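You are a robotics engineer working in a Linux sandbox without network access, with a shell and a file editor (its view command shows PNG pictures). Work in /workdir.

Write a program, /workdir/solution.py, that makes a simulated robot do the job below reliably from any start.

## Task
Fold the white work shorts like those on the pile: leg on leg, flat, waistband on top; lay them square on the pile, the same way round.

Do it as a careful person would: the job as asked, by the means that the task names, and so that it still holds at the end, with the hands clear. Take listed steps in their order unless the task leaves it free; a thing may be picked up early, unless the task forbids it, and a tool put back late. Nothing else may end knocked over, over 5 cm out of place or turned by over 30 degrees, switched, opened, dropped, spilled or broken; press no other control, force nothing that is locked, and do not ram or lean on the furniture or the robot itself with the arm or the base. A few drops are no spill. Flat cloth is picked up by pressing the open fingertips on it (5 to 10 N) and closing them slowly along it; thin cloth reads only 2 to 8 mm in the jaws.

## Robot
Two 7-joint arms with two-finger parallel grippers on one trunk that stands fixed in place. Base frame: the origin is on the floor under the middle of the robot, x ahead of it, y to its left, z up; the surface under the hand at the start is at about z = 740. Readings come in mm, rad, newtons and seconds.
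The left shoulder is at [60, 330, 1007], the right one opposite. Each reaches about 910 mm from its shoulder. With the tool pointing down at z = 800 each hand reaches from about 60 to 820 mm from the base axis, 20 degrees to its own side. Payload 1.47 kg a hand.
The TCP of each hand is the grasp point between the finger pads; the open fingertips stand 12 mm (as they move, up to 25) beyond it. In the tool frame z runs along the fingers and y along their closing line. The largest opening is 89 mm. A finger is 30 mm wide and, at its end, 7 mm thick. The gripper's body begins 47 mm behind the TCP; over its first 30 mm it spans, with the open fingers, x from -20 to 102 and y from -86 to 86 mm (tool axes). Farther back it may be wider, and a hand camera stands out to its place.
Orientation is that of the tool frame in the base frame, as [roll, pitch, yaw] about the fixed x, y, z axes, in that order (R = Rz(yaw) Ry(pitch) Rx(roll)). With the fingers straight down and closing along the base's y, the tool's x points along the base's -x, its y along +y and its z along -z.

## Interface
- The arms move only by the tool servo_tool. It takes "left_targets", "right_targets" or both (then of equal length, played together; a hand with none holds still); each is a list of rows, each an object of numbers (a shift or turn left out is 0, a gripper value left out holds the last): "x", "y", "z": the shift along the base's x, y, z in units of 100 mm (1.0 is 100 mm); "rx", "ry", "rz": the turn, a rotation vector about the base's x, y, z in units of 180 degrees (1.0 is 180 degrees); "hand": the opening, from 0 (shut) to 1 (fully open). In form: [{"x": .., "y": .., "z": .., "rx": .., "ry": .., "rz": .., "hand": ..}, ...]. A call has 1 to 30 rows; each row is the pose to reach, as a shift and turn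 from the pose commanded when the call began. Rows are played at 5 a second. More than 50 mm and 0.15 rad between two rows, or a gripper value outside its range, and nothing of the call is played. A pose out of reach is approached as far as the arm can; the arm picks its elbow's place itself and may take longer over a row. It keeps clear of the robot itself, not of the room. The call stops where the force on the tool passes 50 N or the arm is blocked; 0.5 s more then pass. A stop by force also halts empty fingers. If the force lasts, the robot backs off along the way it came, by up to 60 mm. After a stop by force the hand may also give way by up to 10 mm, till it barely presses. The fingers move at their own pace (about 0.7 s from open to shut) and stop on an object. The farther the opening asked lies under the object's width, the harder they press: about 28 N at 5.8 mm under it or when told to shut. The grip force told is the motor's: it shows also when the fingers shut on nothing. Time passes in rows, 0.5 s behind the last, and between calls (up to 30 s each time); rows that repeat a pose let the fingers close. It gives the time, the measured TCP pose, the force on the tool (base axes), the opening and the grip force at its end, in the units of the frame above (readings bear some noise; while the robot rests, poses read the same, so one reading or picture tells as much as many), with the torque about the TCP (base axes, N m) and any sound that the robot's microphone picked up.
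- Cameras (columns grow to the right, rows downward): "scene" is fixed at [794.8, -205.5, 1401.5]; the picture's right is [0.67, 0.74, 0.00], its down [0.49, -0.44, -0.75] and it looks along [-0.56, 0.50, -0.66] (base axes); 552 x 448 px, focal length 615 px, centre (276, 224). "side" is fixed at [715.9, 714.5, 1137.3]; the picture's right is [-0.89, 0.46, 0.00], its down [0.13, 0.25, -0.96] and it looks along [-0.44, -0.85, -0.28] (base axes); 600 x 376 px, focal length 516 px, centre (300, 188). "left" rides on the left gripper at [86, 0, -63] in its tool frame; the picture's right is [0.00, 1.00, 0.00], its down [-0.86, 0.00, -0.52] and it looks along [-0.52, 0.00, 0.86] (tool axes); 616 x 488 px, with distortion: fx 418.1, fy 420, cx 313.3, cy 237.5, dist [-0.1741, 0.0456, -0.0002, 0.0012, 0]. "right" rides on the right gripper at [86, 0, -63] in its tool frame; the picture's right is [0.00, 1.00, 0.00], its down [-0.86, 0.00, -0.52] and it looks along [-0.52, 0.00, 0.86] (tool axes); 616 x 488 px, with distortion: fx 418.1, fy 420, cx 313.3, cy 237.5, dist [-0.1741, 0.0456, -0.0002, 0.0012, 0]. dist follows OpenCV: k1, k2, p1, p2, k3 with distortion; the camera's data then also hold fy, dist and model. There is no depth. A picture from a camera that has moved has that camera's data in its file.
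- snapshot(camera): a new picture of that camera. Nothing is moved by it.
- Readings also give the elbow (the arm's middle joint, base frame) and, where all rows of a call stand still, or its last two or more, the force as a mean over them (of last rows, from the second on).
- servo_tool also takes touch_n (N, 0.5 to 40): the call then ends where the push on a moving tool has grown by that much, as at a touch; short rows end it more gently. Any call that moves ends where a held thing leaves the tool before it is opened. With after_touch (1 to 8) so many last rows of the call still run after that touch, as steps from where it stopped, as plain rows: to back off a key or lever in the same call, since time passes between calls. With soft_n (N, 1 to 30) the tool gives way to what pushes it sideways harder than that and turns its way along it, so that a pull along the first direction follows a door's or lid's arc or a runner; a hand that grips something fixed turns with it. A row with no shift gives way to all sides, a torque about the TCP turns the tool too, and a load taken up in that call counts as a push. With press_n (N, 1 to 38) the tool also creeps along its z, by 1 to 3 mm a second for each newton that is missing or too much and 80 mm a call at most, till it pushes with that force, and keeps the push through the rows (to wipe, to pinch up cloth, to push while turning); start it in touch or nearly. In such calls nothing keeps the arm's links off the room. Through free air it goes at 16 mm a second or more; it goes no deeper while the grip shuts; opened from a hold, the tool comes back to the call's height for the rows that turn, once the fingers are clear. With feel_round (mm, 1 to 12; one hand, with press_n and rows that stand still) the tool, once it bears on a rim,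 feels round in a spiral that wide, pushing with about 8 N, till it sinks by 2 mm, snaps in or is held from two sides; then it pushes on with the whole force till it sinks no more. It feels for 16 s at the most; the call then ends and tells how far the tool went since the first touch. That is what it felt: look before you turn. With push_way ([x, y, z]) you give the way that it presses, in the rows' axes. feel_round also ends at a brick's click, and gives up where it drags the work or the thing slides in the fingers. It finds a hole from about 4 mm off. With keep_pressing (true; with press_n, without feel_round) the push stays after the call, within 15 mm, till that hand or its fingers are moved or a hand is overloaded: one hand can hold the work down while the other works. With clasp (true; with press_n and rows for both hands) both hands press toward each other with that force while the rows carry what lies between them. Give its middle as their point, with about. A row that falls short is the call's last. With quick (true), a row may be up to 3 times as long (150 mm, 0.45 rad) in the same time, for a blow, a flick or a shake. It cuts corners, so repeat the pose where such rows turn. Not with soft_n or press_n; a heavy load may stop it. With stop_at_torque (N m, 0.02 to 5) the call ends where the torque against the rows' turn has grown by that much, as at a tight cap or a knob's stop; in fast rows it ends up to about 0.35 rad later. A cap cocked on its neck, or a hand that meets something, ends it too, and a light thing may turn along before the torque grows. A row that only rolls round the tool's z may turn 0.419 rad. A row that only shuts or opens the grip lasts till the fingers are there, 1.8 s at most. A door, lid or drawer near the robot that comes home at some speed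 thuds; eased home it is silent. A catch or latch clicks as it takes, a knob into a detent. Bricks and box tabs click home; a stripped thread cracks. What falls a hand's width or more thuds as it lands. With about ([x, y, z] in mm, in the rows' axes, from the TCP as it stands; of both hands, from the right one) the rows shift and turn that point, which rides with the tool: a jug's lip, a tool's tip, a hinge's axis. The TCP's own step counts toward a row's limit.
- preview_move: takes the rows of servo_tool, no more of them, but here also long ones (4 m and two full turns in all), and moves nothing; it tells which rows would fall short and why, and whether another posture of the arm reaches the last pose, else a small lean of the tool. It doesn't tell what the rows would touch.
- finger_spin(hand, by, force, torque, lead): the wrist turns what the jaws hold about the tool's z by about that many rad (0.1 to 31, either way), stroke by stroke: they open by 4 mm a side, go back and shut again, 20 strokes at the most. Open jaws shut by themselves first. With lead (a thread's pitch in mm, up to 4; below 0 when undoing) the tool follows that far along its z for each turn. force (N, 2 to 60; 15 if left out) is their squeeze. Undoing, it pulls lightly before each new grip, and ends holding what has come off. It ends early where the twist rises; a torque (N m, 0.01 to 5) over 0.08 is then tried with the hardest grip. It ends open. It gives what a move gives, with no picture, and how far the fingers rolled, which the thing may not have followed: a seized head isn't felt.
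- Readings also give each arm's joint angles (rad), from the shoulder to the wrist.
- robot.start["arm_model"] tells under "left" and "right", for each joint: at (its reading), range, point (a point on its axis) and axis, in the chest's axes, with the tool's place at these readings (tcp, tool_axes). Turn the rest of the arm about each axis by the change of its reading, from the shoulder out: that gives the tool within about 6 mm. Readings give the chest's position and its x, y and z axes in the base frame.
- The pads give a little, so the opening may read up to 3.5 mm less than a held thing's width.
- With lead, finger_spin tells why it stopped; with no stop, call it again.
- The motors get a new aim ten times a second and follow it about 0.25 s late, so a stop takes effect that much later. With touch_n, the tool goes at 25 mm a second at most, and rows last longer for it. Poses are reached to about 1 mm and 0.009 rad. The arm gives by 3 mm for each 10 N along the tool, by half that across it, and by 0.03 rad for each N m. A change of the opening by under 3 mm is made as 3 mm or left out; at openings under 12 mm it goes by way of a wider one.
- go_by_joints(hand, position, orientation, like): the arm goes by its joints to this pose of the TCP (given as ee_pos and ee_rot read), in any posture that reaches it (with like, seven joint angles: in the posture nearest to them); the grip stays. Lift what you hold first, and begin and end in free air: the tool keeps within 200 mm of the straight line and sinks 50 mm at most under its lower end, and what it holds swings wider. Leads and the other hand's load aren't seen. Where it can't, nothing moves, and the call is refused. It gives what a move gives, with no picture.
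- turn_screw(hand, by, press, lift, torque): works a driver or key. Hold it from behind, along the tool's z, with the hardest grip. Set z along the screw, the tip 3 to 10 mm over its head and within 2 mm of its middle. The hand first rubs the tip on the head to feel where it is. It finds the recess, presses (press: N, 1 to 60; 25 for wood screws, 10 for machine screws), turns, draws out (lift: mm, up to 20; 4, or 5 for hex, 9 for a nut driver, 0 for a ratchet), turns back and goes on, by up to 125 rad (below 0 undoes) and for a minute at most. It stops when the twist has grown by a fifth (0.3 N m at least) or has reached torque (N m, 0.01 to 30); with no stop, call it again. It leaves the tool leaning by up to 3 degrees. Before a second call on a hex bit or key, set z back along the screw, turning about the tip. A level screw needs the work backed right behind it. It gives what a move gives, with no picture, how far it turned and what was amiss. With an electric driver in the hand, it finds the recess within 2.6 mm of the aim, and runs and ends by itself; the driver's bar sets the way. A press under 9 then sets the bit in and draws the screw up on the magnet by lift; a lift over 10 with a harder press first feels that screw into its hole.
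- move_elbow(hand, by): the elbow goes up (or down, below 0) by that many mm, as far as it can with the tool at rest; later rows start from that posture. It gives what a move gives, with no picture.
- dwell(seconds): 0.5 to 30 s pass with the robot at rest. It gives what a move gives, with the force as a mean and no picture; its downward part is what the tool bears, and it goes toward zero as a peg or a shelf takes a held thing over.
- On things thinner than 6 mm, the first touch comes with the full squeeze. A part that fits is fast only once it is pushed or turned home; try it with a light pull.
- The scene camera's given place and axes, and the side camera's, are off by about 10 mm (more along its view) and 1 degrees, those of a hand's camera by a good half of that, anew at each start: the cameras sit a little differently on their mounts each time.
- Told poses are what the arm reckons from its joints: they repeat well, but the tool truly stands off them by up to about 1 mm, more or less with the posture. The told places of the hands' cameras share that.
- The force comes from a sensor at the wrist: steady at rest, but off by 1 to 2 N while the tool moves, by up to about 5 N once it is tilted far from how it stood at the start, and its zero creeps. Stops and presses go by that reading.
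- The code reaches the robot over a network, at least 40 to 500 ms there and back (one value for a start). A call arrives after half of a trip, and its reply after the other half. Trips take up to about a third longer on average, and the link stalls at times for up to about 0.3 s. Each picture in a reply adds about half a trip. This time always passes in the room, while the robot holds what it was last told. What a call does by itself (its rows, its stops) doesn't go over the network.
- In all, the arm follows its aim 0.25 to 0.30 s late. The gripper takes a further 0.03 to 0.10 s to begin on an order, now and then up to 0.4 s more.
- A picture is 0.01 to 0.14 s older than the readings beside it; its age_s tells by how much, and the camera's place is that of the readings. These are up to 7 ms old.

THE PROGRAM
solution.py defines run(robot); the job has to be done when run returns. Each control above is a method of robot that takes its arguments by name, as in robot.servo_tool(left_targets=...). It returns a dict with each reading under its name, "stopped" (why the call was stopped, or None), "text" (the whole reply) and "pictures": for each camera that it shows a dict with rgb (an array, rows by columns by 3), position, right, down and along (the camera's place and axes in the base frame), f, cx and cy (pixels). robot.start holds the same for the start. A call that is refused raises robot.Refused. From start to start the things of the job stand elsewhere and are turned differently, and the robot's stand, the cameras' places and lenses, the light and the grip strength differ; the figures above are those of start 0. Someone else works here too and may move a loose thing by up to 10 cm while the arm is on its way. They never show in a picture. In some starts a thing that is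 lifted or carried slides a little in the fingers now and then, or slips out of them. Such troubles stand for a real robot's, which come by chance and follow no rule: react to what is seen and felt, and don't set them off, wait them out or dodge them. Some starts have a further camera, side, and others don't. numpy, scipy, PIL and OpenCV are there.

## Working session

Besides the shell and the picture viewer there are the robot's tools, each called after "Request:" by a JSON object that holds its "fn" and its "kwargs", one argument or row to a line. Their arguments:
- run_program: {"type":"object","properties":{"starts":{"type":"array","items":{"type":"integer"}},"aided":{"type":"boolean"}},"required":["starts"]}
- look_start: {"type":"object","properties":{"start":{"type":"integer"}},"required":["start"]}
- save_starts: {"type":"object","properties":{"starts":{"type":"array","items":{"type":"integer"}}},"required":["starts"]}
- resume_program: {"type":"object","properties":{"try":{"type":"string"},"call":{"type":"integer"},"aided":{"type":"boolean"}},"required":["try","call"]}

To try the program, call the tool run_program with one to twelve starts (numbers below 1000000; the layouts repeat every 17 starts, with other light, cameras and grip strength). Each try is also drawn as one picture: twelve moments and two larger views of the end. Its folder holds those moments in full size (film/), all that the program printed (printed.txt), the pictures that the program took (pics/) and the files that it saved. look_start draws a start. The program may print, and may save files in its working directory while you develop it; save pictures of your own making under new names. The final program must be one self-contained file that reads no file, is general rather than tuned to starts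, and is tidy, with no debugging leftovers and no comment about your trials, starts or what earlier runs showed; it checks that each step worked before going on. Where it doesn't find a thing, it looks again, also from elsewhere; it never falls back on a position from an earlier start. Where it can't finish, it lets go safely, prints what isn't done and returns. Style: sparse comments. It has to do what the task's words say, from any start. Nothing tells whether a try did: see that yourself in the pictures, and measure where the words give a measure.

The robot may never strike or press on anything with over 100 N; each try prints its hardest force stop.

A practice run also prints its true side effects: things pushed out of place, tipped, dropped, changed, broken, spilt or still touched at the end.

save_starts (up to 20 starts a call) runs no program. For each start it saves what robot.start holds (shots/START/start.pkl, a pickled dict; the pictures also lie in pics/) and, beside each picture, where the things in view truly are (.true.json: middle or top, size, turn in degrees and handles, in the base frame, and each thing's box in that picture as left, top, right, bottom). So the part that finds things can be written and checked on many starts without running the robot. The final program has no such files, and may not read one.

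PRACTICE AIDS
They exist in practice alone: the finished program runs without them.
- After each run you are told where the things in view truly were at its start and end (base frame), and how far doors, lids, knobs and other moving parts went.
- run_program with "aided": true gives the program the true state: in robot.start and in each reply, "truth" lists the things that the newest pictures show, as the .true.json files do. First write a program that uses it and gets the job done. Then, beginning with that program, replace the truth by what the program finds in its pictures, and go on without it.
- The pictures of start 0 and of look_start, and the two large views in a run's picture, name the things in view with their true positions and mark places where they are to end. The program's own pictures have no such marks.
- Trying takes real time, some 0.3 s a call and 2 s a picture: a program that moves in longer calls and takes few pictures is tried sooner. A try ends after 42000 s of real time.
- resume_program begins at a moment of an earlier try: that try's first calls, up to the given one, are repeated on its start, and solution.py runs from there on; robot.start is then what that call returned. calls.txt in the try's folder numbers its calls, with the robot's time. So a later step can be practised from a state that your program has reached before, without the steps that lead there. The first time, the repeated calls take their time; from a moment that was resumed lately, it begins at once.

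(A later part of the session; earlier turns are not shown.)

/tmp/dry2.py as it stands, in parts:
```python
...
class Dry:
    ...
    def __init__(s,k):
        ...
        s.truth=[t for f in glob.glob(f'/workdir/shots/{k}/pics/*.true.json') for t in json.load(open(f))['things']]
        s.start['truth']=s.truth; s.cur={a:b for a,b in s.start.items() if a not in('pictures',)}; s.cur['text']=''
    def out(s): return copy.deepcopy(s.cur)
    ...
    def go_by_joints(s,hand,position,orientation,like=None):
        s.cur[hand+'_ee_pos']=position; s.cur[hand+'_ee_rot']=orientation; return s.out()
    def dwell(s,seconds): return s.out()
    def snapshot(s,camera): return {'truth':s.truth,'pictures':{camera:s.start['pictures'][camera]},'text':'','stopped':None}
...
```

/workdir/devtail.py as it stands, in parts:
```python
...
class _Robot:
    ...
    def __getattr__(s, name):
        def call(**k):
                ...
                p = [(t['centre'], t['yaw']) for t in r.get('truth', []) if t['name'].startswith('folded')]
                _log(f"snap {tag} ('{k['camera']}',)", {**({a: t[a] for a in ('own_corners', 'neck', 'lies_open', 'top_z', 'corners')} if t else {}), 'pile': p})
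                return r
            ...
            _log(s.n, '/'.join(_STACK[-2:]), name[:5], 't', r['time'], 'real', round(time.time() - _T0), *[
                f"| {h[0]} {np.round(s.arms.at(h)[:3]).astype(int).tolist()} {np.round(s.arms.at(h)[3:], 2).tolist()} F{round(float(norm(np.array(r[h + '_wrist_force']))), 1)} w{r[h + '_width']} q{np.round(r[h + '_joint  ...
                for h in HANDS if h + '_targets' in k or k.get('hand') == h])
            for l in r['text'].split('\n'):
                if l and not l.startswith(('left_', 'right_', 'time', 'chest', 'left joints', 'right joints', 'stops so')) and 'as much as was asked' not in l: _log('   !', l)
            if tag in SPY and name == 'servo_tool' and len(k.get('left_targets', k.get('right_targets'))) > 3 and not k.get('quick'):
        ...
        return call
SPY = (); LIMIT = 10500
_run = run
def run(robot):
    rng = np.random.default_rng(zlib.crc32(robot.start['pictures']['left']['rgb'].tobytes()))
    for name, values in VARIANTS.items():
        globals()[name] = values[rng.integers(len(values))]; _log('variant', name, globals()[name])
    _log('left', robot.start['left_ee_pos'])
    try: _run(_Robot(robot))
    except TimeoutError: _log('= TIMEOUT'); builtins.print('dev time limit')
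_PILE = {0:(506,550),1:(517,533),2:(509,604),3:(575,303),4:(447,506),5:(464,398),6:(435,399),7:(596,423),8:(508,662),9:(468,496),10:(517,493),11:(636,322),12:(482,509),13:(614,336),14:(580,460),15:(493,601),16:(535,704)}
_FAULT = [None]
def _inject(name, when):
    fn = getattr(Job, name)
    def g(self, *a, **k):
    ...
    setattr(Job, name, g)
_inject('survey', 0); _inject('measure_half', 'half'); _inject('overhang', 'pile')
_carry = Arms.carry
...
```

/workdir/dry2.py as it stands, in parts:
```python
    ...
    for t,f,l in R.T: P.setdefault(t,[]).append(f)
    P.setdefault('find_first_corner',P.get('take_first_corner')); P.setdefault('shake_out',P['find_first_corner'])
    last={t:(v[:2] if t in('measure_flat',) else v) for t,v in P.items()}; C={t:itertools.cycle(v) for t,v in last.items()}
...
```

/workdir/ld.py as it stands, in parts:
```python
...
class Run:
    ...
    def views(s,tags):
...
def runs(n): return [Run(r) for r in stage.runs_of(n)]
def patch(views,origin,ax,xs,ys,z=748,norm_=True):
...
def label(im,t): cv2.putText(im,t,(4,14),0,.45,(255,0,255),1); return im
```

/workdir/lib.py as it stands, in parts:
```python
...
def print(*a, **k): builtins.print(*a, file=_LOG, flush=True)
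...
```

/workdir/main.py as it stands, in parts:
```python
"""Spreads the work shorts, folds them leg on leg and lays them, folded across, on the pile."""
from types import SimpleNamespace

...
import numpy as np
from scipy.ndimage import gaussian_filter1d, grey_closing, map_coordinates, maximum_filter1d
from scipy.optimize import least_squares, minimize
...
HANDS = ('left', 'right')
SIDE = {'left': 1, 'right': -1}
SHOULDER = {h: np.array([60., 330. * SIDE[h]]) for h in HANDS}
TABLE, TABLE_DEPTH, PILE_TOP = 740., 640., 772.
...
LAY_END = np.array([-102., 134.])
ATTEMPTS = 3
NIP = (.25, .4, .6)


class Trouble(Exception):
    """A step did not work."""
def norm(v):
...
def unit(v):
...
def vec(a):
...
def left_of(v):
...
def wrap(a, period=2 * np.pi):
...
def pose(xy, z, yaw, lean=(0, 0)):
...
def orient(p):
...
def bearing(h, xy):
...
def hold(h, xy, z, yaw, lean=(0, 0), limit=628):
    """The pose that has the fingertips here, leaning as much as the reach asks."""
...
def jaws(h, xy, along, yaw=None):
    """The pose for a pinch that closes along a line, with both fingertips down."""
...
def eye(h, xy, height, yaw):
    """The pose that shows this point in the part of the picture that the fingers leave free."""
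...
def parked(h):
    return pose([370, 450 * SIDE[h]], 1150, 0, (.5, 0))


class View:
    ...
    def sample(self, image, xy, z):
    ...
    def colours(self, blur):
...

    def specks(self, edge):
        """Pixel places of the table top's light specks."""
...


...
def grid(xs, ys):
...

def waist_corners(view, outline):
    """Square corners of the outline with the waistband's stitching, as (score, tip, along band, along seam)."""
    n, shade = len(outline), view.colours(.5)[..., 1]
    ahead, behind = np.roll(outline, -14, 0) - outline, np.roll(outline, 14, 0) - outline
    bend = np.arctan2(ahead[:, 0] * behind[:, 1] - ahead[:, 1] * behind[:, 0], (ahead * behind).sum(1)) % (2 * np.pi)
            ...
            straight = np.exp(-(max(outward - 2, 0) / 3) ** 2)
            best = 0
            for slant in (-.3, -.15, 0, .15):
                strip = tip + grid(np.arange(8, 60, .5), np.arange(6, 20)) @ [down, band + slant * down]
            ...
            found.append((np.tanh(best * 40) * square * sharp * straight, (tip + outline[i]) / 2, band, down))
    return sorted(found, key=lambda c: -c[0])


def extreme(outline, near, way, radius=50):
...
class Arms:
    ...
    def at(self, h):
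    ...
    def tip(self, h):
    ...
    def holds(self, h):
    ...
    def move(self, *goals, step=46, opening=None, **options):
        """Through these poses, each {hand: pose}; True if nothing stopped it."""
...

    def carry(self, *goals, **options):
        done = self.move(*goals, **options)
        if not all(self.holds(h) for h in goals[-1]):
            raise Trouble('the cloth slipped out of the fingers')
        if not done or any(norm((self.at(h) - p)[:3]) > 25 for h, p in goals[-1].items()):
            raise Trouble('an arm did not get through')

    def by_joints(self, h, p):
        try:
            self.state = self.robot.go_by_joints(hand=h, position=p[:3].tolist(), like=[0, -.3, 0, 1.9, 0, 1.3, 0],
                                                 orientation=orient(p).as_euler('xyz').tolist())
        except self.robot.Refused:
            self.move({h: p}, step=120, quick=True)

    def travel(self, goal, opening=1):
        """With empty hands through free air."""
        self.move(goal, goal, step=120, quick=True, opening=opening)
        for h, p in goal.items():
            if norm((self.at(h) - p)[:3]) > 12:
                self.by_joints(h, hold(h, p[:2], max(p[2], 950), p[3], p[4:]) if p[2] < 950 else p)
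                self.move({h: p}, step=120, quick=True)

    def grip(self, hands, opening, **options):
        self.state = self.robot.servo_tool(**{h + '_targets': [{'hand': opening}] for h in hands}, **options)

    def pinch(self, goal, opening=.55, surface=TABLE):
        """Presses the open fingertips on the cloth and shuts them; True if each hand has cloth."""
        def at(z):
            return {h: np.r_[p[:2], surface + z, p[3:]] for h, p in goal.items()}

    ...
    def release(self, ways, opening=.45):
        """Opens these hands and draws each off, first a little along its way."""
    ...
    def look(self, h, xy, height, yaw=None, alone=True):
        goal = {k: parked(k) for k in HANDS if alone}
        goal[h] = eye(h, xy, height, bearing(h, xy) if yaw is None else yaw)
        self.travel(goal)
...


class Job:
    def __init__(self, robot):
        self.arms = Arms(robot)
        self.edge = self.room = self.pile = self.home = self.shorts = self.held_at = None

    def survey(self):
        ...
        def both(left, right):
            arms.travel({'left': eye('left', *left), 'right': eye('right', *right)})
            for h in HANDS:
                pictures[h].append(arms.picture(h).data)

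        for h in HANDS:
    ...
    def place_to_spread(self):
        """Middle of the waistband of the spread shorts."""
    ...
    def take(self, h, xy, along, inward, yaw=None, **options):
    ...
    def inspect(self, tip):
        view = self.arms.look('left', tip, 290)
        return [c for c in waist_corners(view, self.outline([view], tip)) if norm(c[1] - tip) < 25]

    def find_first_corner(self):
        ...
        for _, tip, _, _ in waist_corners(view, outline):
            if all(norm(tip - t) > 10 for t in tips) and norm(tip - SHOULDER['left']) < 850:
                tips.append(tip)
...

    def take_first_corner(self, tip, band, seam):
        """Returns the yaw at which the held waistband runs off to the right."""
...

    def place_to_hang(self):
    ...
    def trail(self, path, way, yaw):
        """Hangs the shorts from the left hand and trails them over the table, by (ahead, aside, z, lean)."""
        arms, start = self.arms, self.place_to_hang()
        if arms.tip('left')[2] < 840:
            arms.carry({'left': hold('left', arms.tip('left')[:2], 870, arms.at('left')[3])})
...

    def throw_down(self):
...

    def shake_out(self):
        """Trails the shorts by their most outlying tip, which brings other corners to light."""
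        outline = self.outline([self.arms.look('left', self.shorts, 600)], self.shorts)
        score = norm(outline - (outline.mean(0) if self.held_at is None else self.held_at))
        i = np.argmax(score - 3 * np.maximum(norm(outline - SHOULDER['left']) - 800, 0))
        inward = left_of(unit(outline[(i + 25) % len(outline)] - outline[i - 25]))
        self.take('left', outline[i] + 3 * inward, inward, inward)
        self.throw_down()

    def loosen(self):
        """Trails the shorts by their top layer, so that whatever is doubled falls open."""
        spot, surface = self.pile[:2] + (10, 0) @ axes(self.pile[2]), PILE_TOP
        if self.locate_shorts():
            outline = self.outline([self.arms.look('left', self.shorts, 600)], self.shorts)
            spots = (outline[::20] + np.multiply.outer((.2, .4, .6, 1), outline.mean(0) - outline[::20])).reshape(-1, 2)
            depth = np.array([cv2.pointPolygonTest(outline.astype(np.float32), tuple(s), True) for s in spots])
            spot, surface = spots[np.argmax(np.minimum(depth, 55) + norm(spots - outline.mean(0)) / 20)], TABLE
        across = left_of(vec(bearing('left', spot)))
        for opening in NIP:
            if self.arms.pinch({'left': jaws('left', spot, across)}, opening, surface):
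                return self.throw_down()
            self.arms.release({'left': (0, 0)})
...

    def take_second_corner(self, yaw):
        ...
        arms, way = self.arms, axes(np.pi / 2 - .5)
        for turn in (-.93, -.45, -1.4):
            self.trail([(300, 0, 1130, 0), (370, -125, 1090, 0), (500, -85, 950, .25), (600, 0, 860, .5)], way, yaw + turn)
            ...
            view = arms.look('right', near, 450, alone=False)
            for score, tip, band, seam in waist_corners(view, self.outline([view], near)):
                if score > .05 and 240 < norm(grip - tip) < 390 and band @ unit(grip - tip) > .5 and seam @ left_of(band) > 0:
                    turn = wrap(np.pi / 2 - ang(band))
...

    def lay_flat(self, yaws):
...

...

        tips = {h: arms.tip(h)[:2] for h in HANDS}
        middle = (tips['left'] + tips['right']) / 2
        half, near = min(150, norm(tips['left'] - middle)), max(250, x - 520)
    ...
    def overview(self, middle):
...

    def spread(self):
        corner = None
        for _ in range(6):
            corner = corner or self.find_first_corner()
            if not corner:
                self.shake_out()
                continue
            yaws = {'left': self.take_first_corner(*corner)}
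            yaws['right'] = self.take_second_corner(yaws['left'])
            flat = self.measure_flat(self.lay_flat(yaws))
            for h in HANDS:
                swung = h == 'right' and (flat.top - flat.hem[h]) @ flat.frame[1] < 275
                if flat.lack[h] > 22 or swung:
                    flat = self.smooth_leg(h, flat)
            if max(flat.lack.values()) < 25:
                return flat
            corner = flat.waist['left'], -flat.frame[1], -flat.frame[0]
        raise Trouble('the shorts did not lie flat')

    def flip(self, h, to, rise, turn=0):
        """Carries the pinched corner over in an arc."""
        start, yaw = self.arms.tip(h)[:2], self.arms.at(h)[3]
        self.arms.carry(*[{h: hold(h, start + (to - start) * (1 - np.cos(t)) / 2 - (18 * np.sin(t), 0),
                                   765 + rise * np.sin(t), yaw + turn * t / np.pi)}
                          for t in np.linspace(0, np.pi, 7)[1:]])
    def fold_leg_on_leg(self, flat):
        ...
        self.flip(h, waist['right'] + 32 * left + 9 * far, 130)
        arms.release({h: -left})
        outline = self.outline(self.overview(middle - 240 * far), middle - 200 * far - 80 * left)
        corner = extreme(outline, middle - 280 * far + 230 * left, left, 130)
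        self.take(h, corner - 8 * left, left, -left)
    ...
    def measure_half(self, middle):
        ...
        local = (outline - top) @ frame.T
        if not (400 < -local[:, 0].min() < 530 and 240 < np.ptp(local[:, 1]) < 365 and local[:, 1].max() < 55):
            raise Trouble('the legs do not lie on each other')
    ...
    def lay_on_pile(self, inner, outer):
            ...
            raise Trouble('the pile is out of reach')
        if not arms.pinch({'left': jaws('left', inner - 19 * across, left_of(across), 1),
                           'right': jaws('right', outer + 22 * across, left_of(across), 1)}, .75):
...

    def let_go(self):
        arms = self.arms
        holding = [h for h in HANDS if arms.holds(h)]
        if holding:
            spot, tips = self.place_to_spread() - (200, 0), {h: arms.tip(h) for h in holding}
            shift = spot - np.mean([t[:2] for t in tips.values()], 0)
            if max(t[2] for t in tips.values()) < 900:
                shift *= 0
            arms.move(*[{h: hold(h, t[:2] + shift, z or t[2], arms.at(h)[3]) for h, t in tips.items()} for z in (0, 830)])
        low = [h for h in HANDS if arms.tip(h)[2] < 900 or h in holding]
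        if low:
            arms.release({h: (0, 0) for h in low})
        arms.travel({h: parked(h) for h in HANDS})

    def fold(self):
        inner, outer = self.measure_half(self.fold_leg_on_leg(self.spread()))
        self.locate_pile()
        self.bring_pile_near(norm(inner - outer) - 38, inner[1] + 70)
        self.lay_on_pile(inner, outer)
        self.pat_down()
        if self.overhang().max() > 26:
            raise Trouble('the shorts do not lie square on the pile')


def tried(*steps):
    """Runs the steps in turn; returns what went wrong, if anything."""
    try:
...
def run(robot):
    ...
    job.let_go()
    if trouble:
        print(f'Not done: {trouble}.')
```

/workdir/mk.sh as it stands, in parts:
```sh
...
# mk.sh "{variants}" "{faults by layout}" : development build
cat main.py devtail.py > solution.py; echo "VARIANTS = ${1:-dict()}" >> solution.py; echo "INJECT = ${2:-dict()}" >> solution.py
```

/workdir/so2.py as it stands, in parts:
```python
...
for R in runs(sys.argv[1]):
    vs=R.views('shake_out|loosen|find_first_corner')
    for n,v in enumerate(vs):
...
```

View /workdir/pics/s1.png

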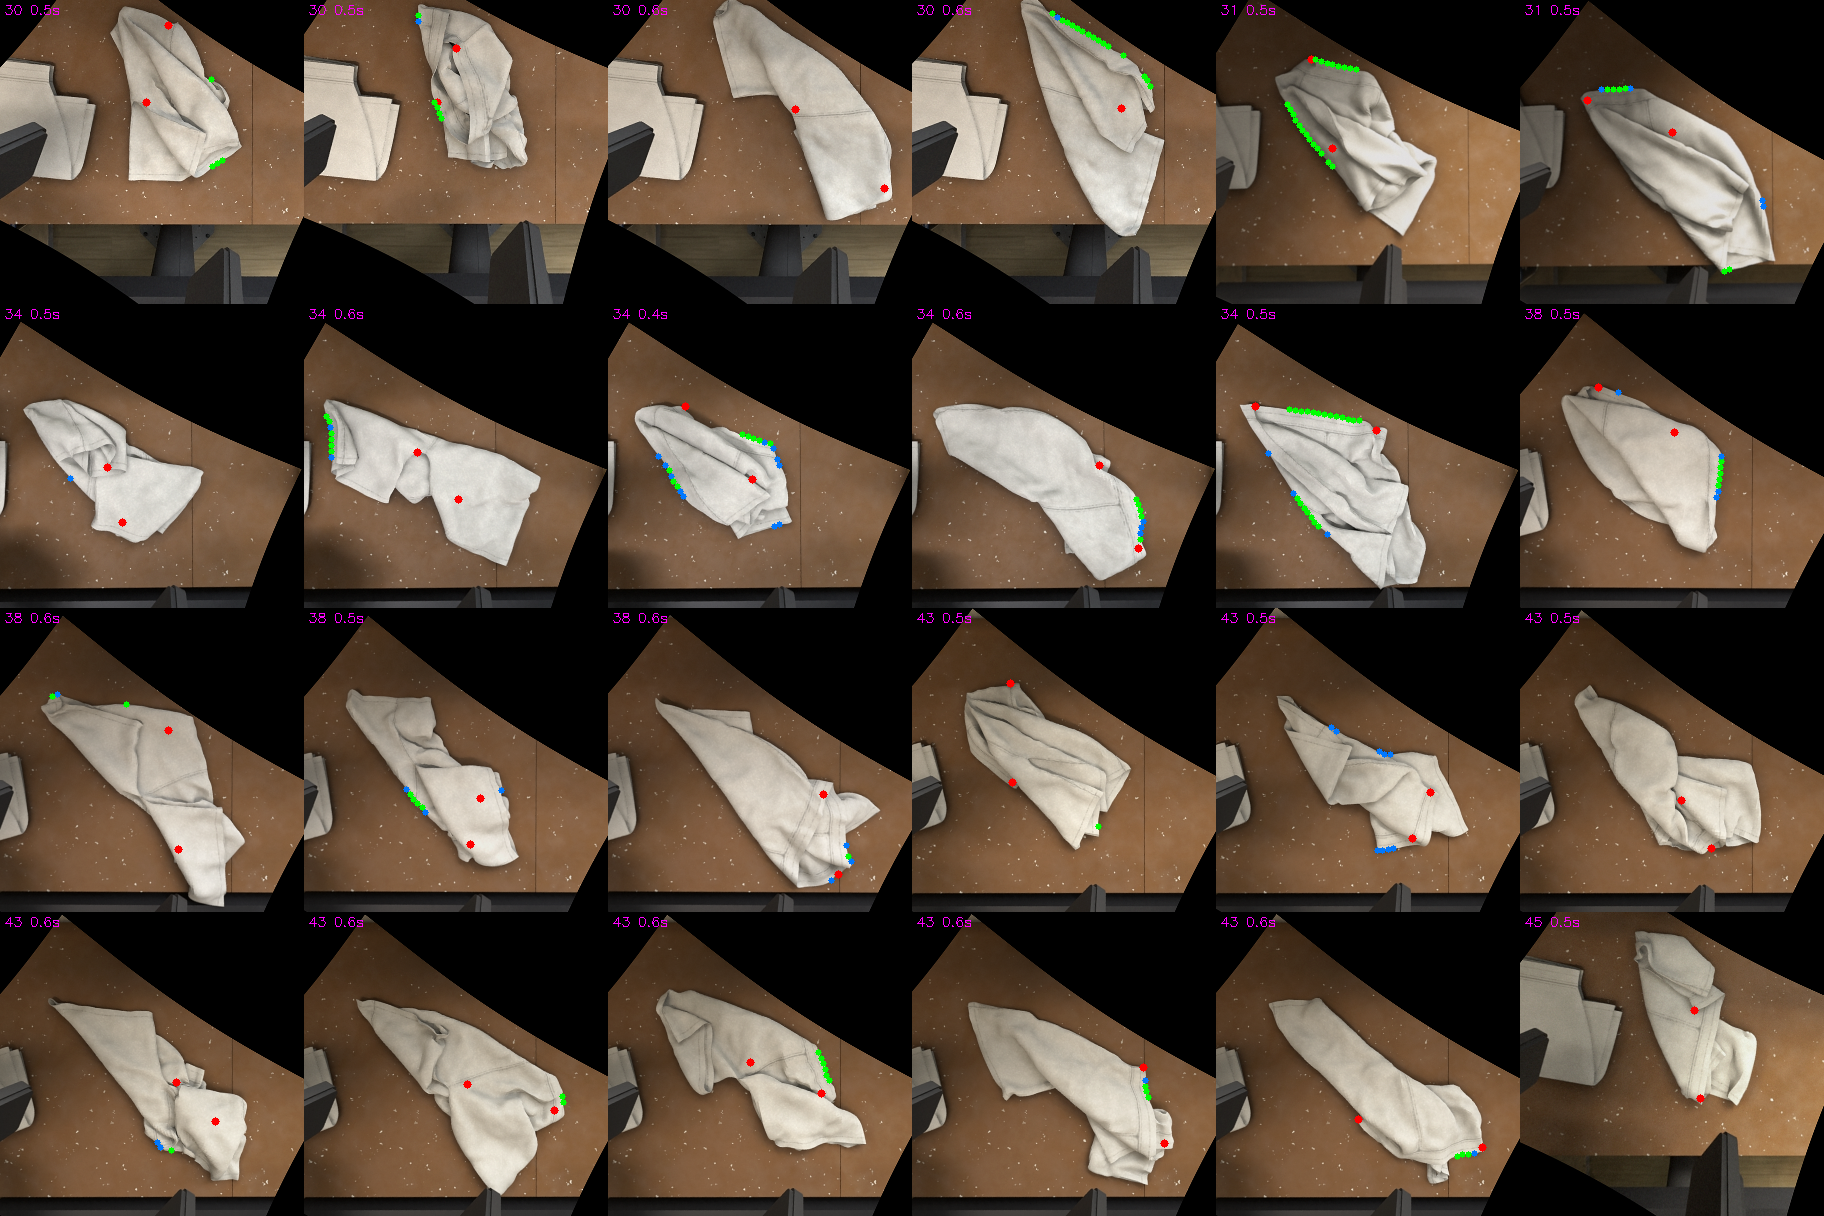

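```bash
cd /workdir && cat > tc8.py <<'E'
import pickle,inspect
from ld import *
import main
D=pickle.load(open('tc5.pkl','rb'))
def stitching(view,shade,tip,band,down,length,width,pct,sm,step):
    strips=[tip+grid(np.arange(8,60,.5),np.arange(6,length))@[down,band+s*down] for s in np.arange(-.3,.31,step)]
    shades=gaussian_filter1d(view.sample(shade,np.array(strips),TABLE+8),sm,axis=2)
    dips=grey_closing(shades,(1,width,1))-shades
    dips=np.minimum(dips,.12)*(maximum_filter1d(dips,21,axis=1)<.2)
    lines=np.percentile(gaussian_filter1d(dips,4,axis=1),pct,axis=2)
    return (lines[:,(52 if length<30 else 40):(80 if length<30 else 72)].max(1)-np.median(lines,1)).max()
cache={}
def old(view,shade,tip,band,down):
    best=0
    for slant in (-.3,-.15,0,.15):
        strip=tip+grid(np.arange(8,60,.5),np.arange(6,20))@[down,band+slant*down]
        shades=gaussian_filter1d(view.sample(shade,strip,TABLE+8),2,axis=1)
        dips=grey_closing(shades,(21,1))-shades
        dips=np.minimum(dips,.12)*(maximum_filter1d(dips,21,axis=0)<.2)
        lines=gaussian_filter1d(np.percentile(dips,40,axis=1),5)
        best=max(best,lines[52:80].max()-np.median(lines))
    return best
for d in D:
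    v=d['v']; d['sh']=cache.get(v.file)
    if d['sh'] is None: d['sh']=cache[v.file]=v.colours(.5)[...,1]
    d['geo']=d['s']/max(np.tanh(40*old(v,d['sh'],d['tip'],d['band'],d['seam'])),1e-3)
def report(name,f,sel):
    G={}
    for d in D:
        if sel(d):
            k=(d['v'].file,tuple((d['tip']/8).round())); G[k]=max(G.get(k,(0,0)),(round(float(f(d)),2),bool(d['dW']<(22 if d['open']==.19 else 30))))
    print(name,'true',sorted(s for s,t in G.values() if t)[:9],'false',sorted((s for s,t in G.values() if not t),reverse=True)[:7])
fresh=lambda d:d['open']==.19
report('old',lambda d:d['s'],fresh)
for a in ((21,35,2,.05),(17,35,2.5,.05),(13,30,3,.05),(21,35,3,.05)):
    st=lambda d,n:stitching(d['v'],d['sh'],d['tip'],d['band'],d['seam'],n,*a)
    print(a); report('  fresh',lambda d:d['geo']*np.tanh(40*st(d,20)),fresh)
    report('  second',lambda d:10*st(d,70)*(d['geo']>.03),lambda d:d['tag']=='t')
    report('  later',lambda d:10*st(d,70)*(d['geo']>.25),lambda d:d['tag']=='i' and not fresh(d))
print('geo second true',sorted(round(float(d['geo']),2) for d in D if d['tag']=='t' and d['dW']<22 and stitching(d['v'],d['sh'],d['tip'],d['band'],d['seam'],70,17,35,2.5,.05)>.02)[:12])
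E
python3 tc8.py
```

```text
old true [0.35, 0.43, 0.59, 0.65, 0.66, 0.67, 0.67, 0.67, 0.67] false [0.27, 0.26, 0.24, 0.15, 0.14, 0.12, 0.12]
(21, 35, 2, 0.05)
  fresh true [0.4, 0.49, 0.65, 0.68, 0.68, 0.68, 0.68, 0.68, 0.71] false [0.34, 0.27, 0.25, 0.21, 0.18, 0.15, 0.14]
  second true [0.0, 0.02, 0.05, 0.28, 0.4, 0.41, 0.43, 0.43, 0.44] false [0.09, 0.06, 0.04, 0.04, 0.01, 0]
  later true [0.0, 0.0, 0.0, 0.02, 0.02, 0.03, 0.16, 0.24, 0.41] false [0.44, 0.41, 0.25, 0.22, 0.22, 0.17, 0.15]
(17, 35, 2.5, 0.05)
  fresh true [0.38, 0.45, 0.61, 0.64, 0.65, 0.66, 0.67, 0.67, 0.68] false [0.37, 0.27, 0.2, 0.2, 0.17, 0.14, 0.13]
  second true [0.0, 0.01, 0.04, 0.29, 0.35, 0.37, 0.38, 0.38, 0.39] false [0.05, 0.05, 0.04, 0.01, 0.01, 0]
  later true [0.0, 0.0, 0.0, 0.02, 0.02, 0.02, 0.19, 0.2, 0.39] false [0.45, 0.41, 0.25, 0.17, 0.15, 0.13, 0.1]
(13, 30, 3, 0.05)
  fresh true [0.37, 0.42, 0.59, 0.59, 0.65, 0.65, 0.65, 0.66, 0.68] false [0.38, 0.26, 0.2, 0.19, 0.17, 0.13, 0.12]
  second true [0.0, 0.01, 0.02, 0.28, 0.35, 0.35, 0.36, 0.36, 0.36] false [0.03, 0.02, 0.02, 0.01, 0, 0]
  later true [0.0, 0.0, 0.0, 0.01, 0.02, 0.02, 0.09, 0.11, 0.15] false [0.41, 0.36, 0.22, 0.17, 0.08, 0.07, 0.07]
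(21, 35, 3, 0.05)
  fresh true [0.38, 0.46, 0.65, 0.66, 0.68, 0.68, 0.68, 0.68, 0.69] false [0.38, 0.27, 0.23, 0.23, 0.2, 0.19, 0.15]
  second true [0.0, 0.02, 0.06, 0.27, 0.37, 0.43, 0.43, 0.44, 0.45] false [0.07, 0.05, 0.04, 0.03, 0.01, 0]
  later true [0.0, 0.0, 0.0, 0.02, 0.02, 0.02, 0.21, 0.28, 0.39] false [0.46, 0.42, 0.28, 0.26, 0.23, 0.22, 0.13]
geo second true [0.0, 0.02, 0.25, 0.34, 0.48, 0.5, 0.54, 0.55, 0.55, 0.57, 0.59, 0.59]
```

```bash
cd /workdir && python3 - <<'E'
s=open('main.py').read()
def sub(a,b):
    global s
    assert s.count(a)==1,(s.count(a),a); s=s.replace(a,b)
def between(a,b,new):
    global s
    i=s.index(a); j=s.index(b,i); s=s[:i]+new+s[j:]
sub("from types import SimpleNamespace","from functools import cached_property\nfrom types import SimpleNamespace")
sub("ATTEMPTS = 3\nNIP = (.25, .4, .6)\n","ATTEMPTS, PATIENCE = 20, 750.  # no further attempt after so many seconds\n")
sub("return pose([370, 450 * SIDE[h]], 1150, 0, (.5, 0))","return pose([370, 425 * SIDE[h] - 25], 1150, 0, (.5, 0))")
sub('''    def specks(self, edge):''','''    @cached_property
    def shade(self):
        return self.colours(.5)[..., 1]

    def stitching(self, start, band, down, length, slant):
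        """Darkness of the waistband's stitch line, if an edge that runs along `band` is the waistband's."""
        strips = [start + grid(np.arange(8, 60, .5), np.arange(6, length)) @ [down, band + s * down]
                  for s in np.arange(-slant, slant + .01, .05)]
        shades = gaussian_filter1d(self.sample(self.shade, np.array(strips), TABLE + 8), 2, axis=2)
        dips = grey_closing(shades, (1, 19, 1)) - shades
        dips = np.minimum(dips, .12) * (maximum_filter1d(dips, 21, axis=1) < .2)
        lines = np.percentile(gaussian_filter1d(dips, 4, axis=1), 35, axis=2)
        return (lines[:, 46:78].max(1) - np.median(lines, 1)).max()

    def specks(self, edge):''')
sub('''def waist_corners(view, outline):
    """Square corners of the outline with the waistband's stitching, as (score, tip, along band, along seam)."""
    n, shade = len(outline), view.colours(.5)[..., 1]
''','''def waist_corners(view, outline, sure=False):
    """Square corners with the waistband's stitching, as (score, tip, along band, along seam); sure ones show a long run."""
    n = len(outline)
''')
between("            best = 0\n","    return sorted(found",'''            if not sure or view.stitching(tip, band, down, 70, .3) > .02:
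                stitched = np.tanh(40 * view.stitching(tip, band, down, 20, .3))
                found.append((stitched * square * sharp * straight, (tip + outline[i]) / 2, band, down))
''')
between("    def carry(self","    def grip(self",'''    def carry(self, *goals, **options):
        for h in goals[-1]:
            self.tuck_elbow(h)
        done = self.move(*goals, **options)
        if not all(self.holds(h) for h in goals[-1]):
            raise Trouble('the cloth slipped out of the fingers')
        if not done or any(norm((self.at(h) - p)[:3]) > 25 for h, p in goals[-1].items()):
            raise Trouble('an arm did not get through')

    def tuck_elbow(self, h):
        outward = SIDE[h] * left_of(vec(bearing(h, self.at(h))))
        if (self.state[h + '_elbow'][:2] - SHOULDER[h]) @ outward > 80:
            with suppress(self.robot.Refused):
                self.state = self.robot.move_elbow(hand=h, by=200)

    def travel(self, goal, opening=1):
        """With empty hands, one after the other; long ways go by the joints, which keeps the elbow up."""
        for h, p in goal.items():
            way, facing = p - self.at(h), bearing(h, p)
            if norm(way[:3]) > 100 or norm(way[3:]) > .3 or abs(self.state[h + '_joint angles'][2]) > .8:
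                upright = [-SIDE[h] * facing, 0, 0, 1.9, 0, 1.3, SIDE[h] * wrap(p[3] - facing)]
                with suppress(self.robot.Refused):
                    self.state = self.robot.go_by_joints(hand=h, position=p[:3].tolist(), like=np.array(upright).tolist(),
                                                         orientation=orient(p).as_euler('xyz').tolist())
                    if self.state['stopped']:
                        raise Trouble('an arm did not get through')
        self.move(goal, goal, goal, step=120, quick=True, opening=opening)

''')
sub("from functools import cached_property","from contextlib import suppress\nfrom functools import cached_property")
sub('''        goal = {k: parked(k) for k in HANDS if alone}
        goal[h] = eye(''','''        goal = {k: parked(k) for k in HANDS if alone and k != h}
        goal[h] = eye(''')
sub('''        self.edge = self.room = self.pile = self.home = self.shorts = self.held_at = None
''','''        self.edge = self.room = self.pile = self.home = self.shorts = self.held_at = self.laid = None
        self.lifted = self.doubled = False
''')
sub('''        for h in HANDS:
            arms.by_joints(h, parked(h))
''','''        arms.travel({h: parked(h) for h in HANDS})
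''')
sub("for c in waist_corners(view, self.outline([view], tip)) if","for c in waist_corners(view, self.outline([view], tip), self.lifted) if")
sub('''    def take_first_corner(self''','''    def find_laid_corner(self):
        near, self.laid = self.laid, None
        outline = self.outline([self.arms.look('left', near - (60, 60), 450)], near - (60, 60))
        return extreme(outline, near, (1, 1), 80), np.array([0., -1]), np.array([-1., 0])

    def take_first_corner(self''')
sub('''        arms, start = self.arms, self.place_to_hang()
        if arms.tip''','''        arms, start, self.lifted = self.arms, self.place_to_hang(), True
        if arms.tip''')
between("    def shake_out(self","    def loosen(self",'''    def shake_out(self):
        """Trails the shorts by the far end of what shows of the waistband, else by their most outlying tip."""
        view = self.arms.look('left', self.shorts, 520)
        outline = self.outline([view], self.shorts)
        chords = np.roll(outline, -70, 0) - outline
        stitched = [view.stitching(p, unit(c), left_of(unit(c)), 70, .1) for p, c in zip(outline[::10], chords[::10])]
        band = np.repeat(minimum_filter1d(stitched, 4, mode='wrap'), 10)[:len(outline)]
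        band = np.roll(band > max(.024, .7 * band.max()), 35)
        score = norm(outline - (outline.mean(0) if self.held_at is None else self.held_at))
        score += 500 * maximum_filter1d(band * 1., 130, mode='wrap')
        i = np.argmax(score - 10 * np.maximum(norm(outline - SHOULDER['left']) - 800, 0))
        inward = left_of(unit(outline[(i + 25) % len(outline)] - outline[i - 25]))
        self.take('left', outline[i] + 3 * inward, inward, inward)
        self.throw_down()

''')
sub("map_coordinates, maximum_filter1d","map_coordinates, maximum_filter1d, minimum_filter1d")
sub('''        for opening in NIP:
            if self.arms.pinch({'left': jaws('left', spot, across)}, opening, surface):
                return self.throw_down()''','''        for opening in (.3, .45, .6):
            if self.arms.pinch({'left': jaws('left', spot, across)}, opening, surface):
                self.doubled = False
                return self.throw_down()''')
sub("for turn in (-.93, -.45, -1.4):","for turn in (-.93, -.45, -1.3, -.7) if yaw > 0 else (-.5, -.85, -.15, -.65):")
sub("in waist_corners(view, self.outline([view], near)):\n                if score > .05","in waist_corners(view, self.outline([view], near), sure=True):\n                if score > .03")
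between("    def spread(self","    def flip(self",'''    def spread(self):
        if self.doubled:
            self.loosen()
        again = self.laid is not None
        corner = self.find_laid_corner() if again else self.find_first_corner()
        if not corner:
            self.shake_out()
            raise Trouble('no corner of the waistband was found')
        yaws = {'left': self.take_first_corner(*corner)}
        yaws['right'] = self.take_second_corner(yaws['left'])
        corners = self.lay_flat(yaws)
        self.laid, self.held_at = None if again else corners['left'], corners['right']
        self.shorts = (corners['left'] + corners['right']) / 2 - (200, 0)
        flat = self.measure_flat(corners)
        for h in HANDS:
            swung = h == 'right' and (flat.top - flat.hem[h]) @ flat.frame[1] < 275
            if (flat.lack[h] > 22 or swung) and max(flat.lack.values()) < 160:
                flat = self.smooth_leg(h, flat)
        if max(flat.lack.values()) > 25:
            raise Trouble('the shorts did not lie flat')
        self.laid = None
        return flat

''')
sub('''        arms.release({h: -left})
        outline = self.outline(self.overview(middle - 240''','''        arms.release({h: -left})
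        self.doubled = True
        outline = self.outline(self.overview(middle - 240''')
sub("if not (400 < -local[:, 0].min() < 530 and 240 < np.ptp(local[:, 1]) < 365 and local[:, 1].max() < 55):","if not (430 < -local[:, 0].min() < 520 and 275 < np.ptp(local[:, 1]) < 360 and local[:, 1].max() < 35):")
between("        if not arms.pinch({'left': jaws('left', inner","        tips = {h: arms.tip(h)[:2] for h in HANDS}\n        gap",'''        spots = {'left': inner - 19 * across, 'right': outer + 22 * across}
        for opening in (.75, .9):
            if arms.pinch({h: jaws(h, xy, left_of(across), 1) for h, xy in spots.items()}, opening):
                break
            arms.release({h: (0, 0) for h in HANDS}, opening)
        else:
            raise Trouble('the fingers got no cloth')
''')
between("    def let_go(self","    def fold(self",'''    def let_go(self):
        """Lays down whatever is held and parks the hands."""
        arms = self.arms

        def clear(hands):
            low = [h for h in hands if arms.tip(h)[2] < 850]
            if low:
                arms.release({h: (0, 0) for h in low})
            if hands:
                arms.travel({h: parked(h) for h in hands[::-1]})

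        holding = [h for h in HANDS if arms.holds(h)]
        clear([h for h in HANDS if h not in holding])
        if holding == ['left']:
            tried(self.throw_down)
        tips = {h: arms.tip(h) for h in holding if arms.holds(h)}
        if tips and max(t[2] for t in tips.values()) > 840:
            shift = self.place_to_spread() - np.mean([t[:2] for t in tips.values()], 0)
            arms.move(*[{h: hold(h, t[:2] + shift - (back, 0), z, arms.at(h)[3]) for h, t in tips.items()}
                        for back, z in ((380, 1150), (60, 790))])
            self.shorts = self.place_to_spread() - (220, 0)
        if tips:
            arms.release({h: (0, 0) for h in tips})
        clear(holding)

''')
between("def run(robot)","    if trouble:\n        print",'''def run(robot):
    job = Job(robot)
    trouble = tried(job.survey) and tried(job.survey)
    for _ in range(0 if trouble else ATTEMPTS):
        trouble = tried(job.fold)
        untidy = tried(job.let_go, job.put_pile_back)
        if untidy or not trouble or job.arms.state['time'] > PATIENCE:
            trouble = ', and '.join(filter(None, (trouble, untidy)))
            break
    tried(job.let_go)
''')
open('main.py','w').write(s)
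d=open('dry.py').read()
if 'move_elbow' not in d:
    d=d.replace("    def dwell(","    def move_elbow(s,hand,by): return s.out()\n    def dwell(").replace("s.cur['text']=''","s.cur['text']=''; s.cur['stopped']=None; s.cur['left_joint angles']=[0]*7")
    open('dry.py','w').write(d)
t=open('devtail.py').read()
t=t.replace("""w{r[h + '_width']} q""","""w{r[h + '_width']} e{np.round(r[h + '_elbow']).astype(int).tolist()} q""").replace("'stops so'))","'stops so', 'hardest press'))")
open('devtail.py','w').write(t)
E
python3 -m pyflakes main.py 2>/dev/null; python3 - <<'E'
import pickle; d=pickle.load(open('/workdir/shots/0/start.pkl','rb')); print([k for k in d]); print(type(d['left_elbow']))
E
sed -i "s/P.setdefault('find_first_corner',P.get('take_first_corner'));/P.setdefault('find_first_corner',P.get('take_first_corner')); P.setdefault('find_laid_corner',P['measure_flat'][:1]);/" dry2.py
./mk.sh "dict()" "{9:'half'}" && timeout 500 python3 dry2.py 011 23 43 2>&1 | cut -c1-110 | head -50
```

```text
['stopped', 'text', 'time', 'left_ee_pos', 'left_ee_rot', 'left_wrist_force', 'left_wrist_torque', 'left_width', 'left_gripper_force', 'left_joint angles', 'left_elbow', 'right_ee_pos', 'right_ee_rot', 'right_wrist_force', 'right_wrist_torque', 'right_width', 'right_gripper_force', 'right_joint angles', 'right_elbow', 'chest position', 'chest axes', 'pictures', 'arm_model']
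<class 'list'>
= table_edge 190.0
= table_edge 194.0
= find_pile [[434.48, 396.04, 0.33], 0.93]
= find_pile [[382.37, 22.7, -0.84], 0.33]
= find_pile [[433.31, 396.38, 0.32], 0.95]
= locate_shorts True
= find_first_corner [[529.9, 96.33], [-0.61, -0.79], [-0.7, 0.71]]
= take_first_corner 1.57
= take_second_corner -1.57
= lay_flat {left: [730.0, 121.66], right: [730.0, -282.34]}
= measure_flat {waist: {left: [728.6, 101.67], right: [732.03, -268.96]}, frame: [[1.0, 0.01], [-0.01, 1.0]], 
= spread {waist: {left: [728.6, 101.67], right: [732.03, -268.96]}, frame: [[1.0, 0.01], [-0.01, 1.0]], top: [
= fold_leg_on_leg [496.62, -225.81]
= measure_half [[472.57, -79.81], [484.44, -356.87]]
= find_pile [[434.31, 397.79, 0.31], 1.0]
= overhang [10.23, 0.72, 3.76, -2.89]

Not done: no corner of the waistband was found.
= table_edge 200.0
= table_edge 194.0
= find_pile [[465.55, 492.43, 0.35], 0.99]
= find_pile [[436.69, 43.8, -0.47], 0.31]
= find_pile [[465.3, 493.94, 0.35], 1.0]
= locate_shorts True
variant FAULT half
= find_first_corner [[512.21, 40.29], [-0.88, -0.48], [-0.39, 0.92]]
= take_first_corner 1.57
= take_second_corner -1.57
= lay_flat {left: [730.0, 202.0], right: [730.0, -202.0]}
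= measure_flat {waist: {left: [726.79, 188.14], right: [730.93, -194.43]}, frame: [[1.0, 0.01], [-0.01, 1.0]],
= measure_flat {waist: {left: [726.79, 188.14], right: [730.93, -194.43]}, frame: [[1.0, 0.01], [-0.01, 1.0]],
= smooth_leg {waist: {left: [726.79, 188.14], right: [730.93, -194.43]}, frame: [[1.0, 0.01], [-0.01, 1.0]], t
= spread {waist: {left: [726.79, 188.14], right: [730.93, -194.43]}, frame: [[1.0, 0.01], [-0.01, 1.0]], top: 
= fold_leg_on_leg [495.39, -145.68]
= measure_half [[476.89, -10.59], [485.3, -289.0]]
= INJECTED half
= TROUBLE fold injected
= locate_shorts True
= TROUBLE spread no corner of the waistband was found
= TROUBLE fold no corner of the waistband was found
= TROUBLE spread no corner of the waistband was found
= TROUBLE fold no corner of the waistband was found
= TROUBLE spread no corner of the waistband was found
= TROUBLE fold no corner of the waistband was found
= TROUBLE spread no corner of the waistband was found
= TROUBLE fold no corner of the waistband was found
= TROUBLE spread no corner of the waistband was found
= TROUBLE fold no corner of the waistband was found
= TROUBLE spread no corner of the waistband was found
= TROUBLE fold no corner of the waistband was found
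```

```bash
cd /workdir && python3 - <<'E'
s=open('main.py').read()
def sub(a,b):
    global s
    assert s.count(a)==1,(s.count(a),a); s=s.replace(a,b)
sub("like=np.array(upright).tolist(),","like=np.clip(upright, -3, 3).tolist(),")
sub("""        self.take('left', outline[i] + 3 * inward, inward, inward)
""","""        along = inward if norm(outline[i] - SHOULDER['left']) < 680 else left_of(vec(bearing('left', outline[i])))
        self.take('left', outline[i] + 5 * inward, along, inward)
""")
open('main.py','w').write(s)
t=open('devtail.py').read()
t=t.replace("_inject('overhang', 'pile')","_inject('overhang', 'pile'); _inject('measure_flat', 'flat')").replace("LIMIT = 10500","LIMIT = 9800")
open('devtail.py','w').write(t)
E
cat > so3.py <<'E'
import sys
from ld import *
ims=[]
for R in runs(sys.argv[1]):
    vs=R.views('shake_out|loosen|find_first_corner')
    for n,v in enumerate(vs):
        if v.truth.get('lies_open')==.19 or 'own_corners' not in v.truth or v.tag!='find_first_corner': continue
        if n+1<len(vs) and vs[n+1].tag==v.tag and vs[n+1].truth.get('own_corners')==v.truth['own_corners']: continue
        c=np.array([530,40.]); im=patch([v],c,np.eye(2),np.arange(380,-380,-3),np.arange(380,-380,-3))
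        px=lambda p:(int((c[1]+380-p[1])/3),int((c[0]+380-p[0])/3))
        for m,p in enumerate(v.truth['own_corners'][2:]): cv2.circle(im,px(p),4,(255,0,0),-1)
        j=R.job; j.arms=SimpleNamespace(look=lambda *a:v); j.shorts=c; o=j.outline([v],c); j.held_at=o[np.argmax(o@(1,.8))]
        j.take=lambda h,xy,*a:cv2.circle(im,px(xy),7,(0,255,0),2); j.throw_down=lambda:0; j.shake_out()
        ims.append(label(im,f'{R.k}'))
tools.save('pics/s1.png',tools.grid(ims[:28],7,254,254))
E
python3 so3.py 011; ./mk.sh "dict()" "{13:'half',4:'hang',10:'flat'}" && timeout 300 python3 dry2.py 010 27 2>&1 | cut -c1-90 | grep -v find_pile | head -30
```

```text
= table_edge 246.0
= table_edge 246.0
= locate_shorts True
variant FAULT flat
= find_first_corner [[622.21, 235.79], [-0.23, -0.97], [-0.95, 0.31]]
= take_first_corner 1.57
= take_second_corner -1.57
= lay_flat {left: [746.0, 224.77], right: [746.0, -179.23]}
= measure_flat {waist: {left: [746.77, 213.06], right: [746.18, -169.42]}, frame: [[1.0, -
= INJECTED flat
= TROUBLE spread injected
= TROUBLE fold injected
= find_laid_corner [[746.63, 213.16], [0.0, -1.0], [-1.0, 0.0]]
= take_first_corner 1.57
= take_second_corner -1.57
= lay_flat {left: [746.0, 224.77], right: [746.0, -179.23]}
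= measure_flat {waist: {left: [746.77, 213.06], right: [746.18, -169.42]}, frame: [[1.0, -
= spread {waist: {left: [746.77, 213.06], right: [746.18, -169.42]}, frame: [[1.0, -0.0], 
= fold_leg_on_leg [511.26, -117.82]
= measure_half [[513.06, 24.04], [498.41, -250.0]]
= overhang [13.67, 2.54, -1.12, -1.48]
```

View /workdir/pics/s1.png

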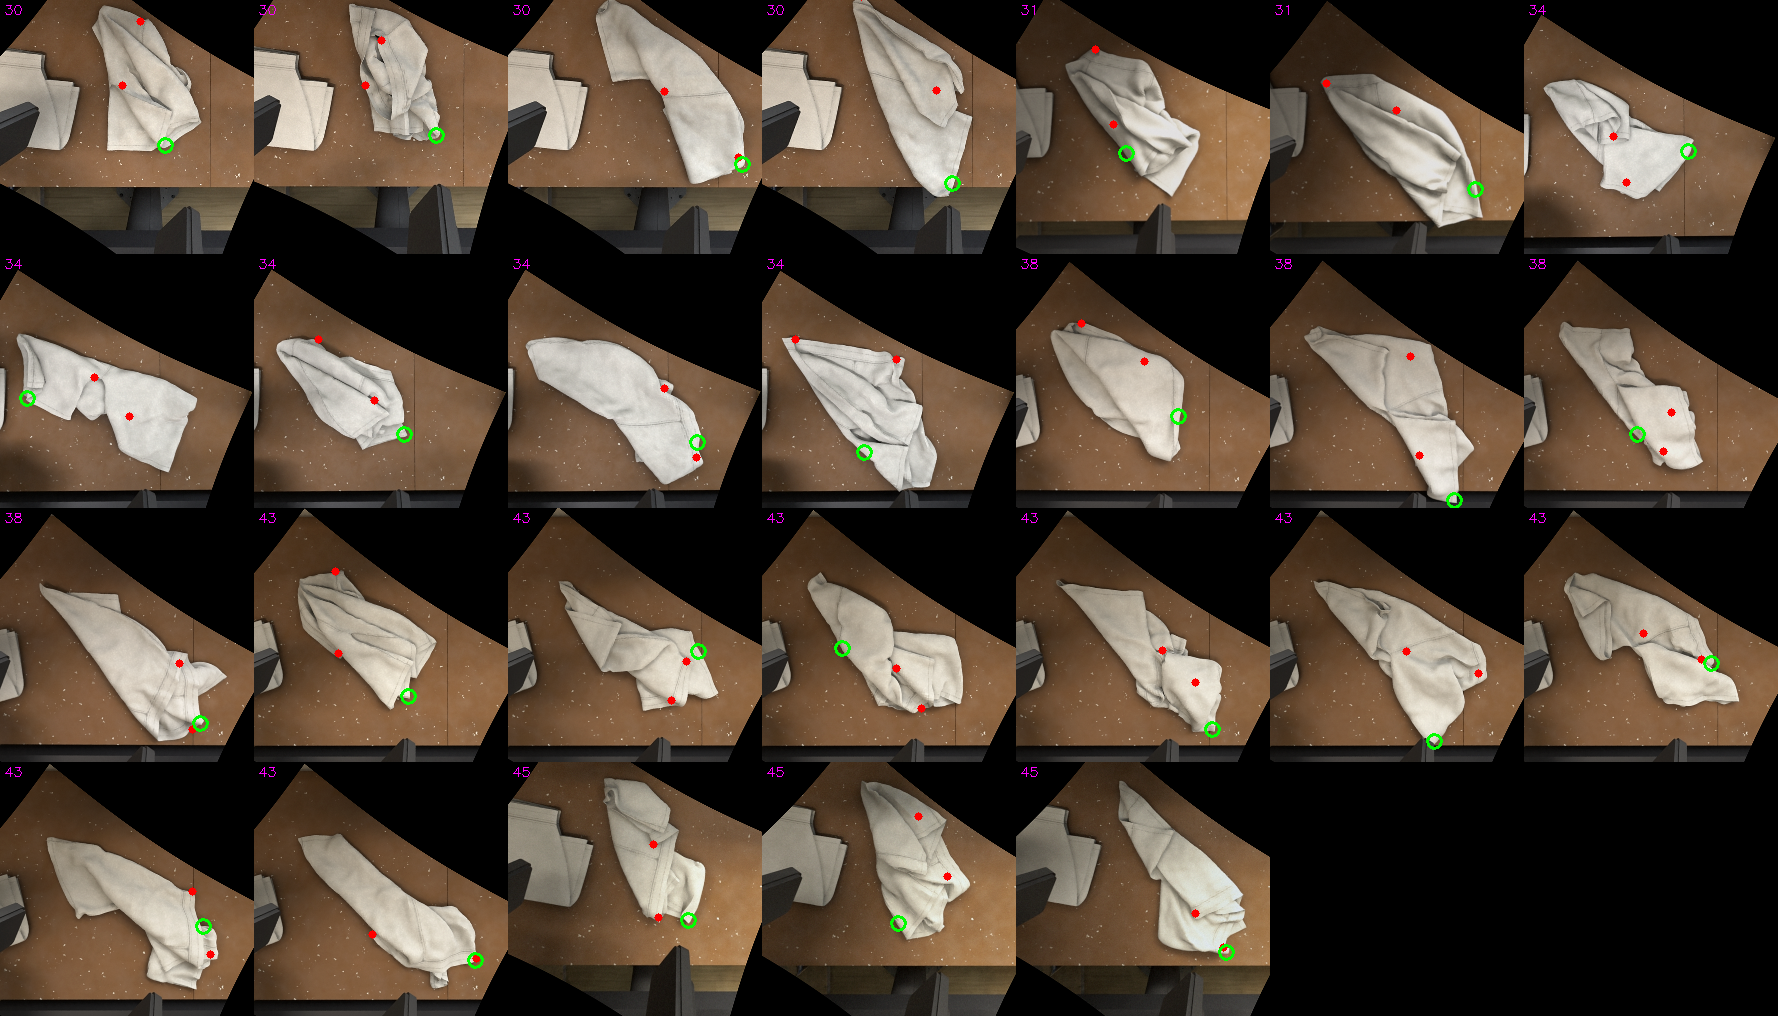

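```bash
cd /workdir && python3 - <<'E'
s=open('main.py').read()
def sub(a,b):
    global s
    assert s.count(a)==1,(s.count(a),a); s=s.replace(a,b)
sub("i = np.argmax(score - 10 * np.maximum(norm(outline - SHOULDER['left']) - 800, 0))","i = np.argmax(score * (outline[:, 0] > self.edge + 35) * (norm(outline - SHOULDER['left']) < 820))")
sub("and norm(tip - SHOULDER['left']) < 850:","and tip[0] > self.edge + 25 and norm(tip - SHOULDER['left']) < 850:")
open('main.py','w').write(s)
E
./mk.sh "dict()" "{13:'half',4:'hang',10:'flat'}" && timeout 300 python3 dry2.py 011 37 2>&1 | cut -c1-90 | tail -5; cp main.py main_012.py
```

```text
= fold_leg_on_leg [511.39, -299.41]
= measure_half [[499.5, -144.21], [491.55, -426.0]]
= find_pile [[572.92, 304.79, -0.17], 0.96]
= overhang [10.59, 7.69, 1.54, 2.45]
```

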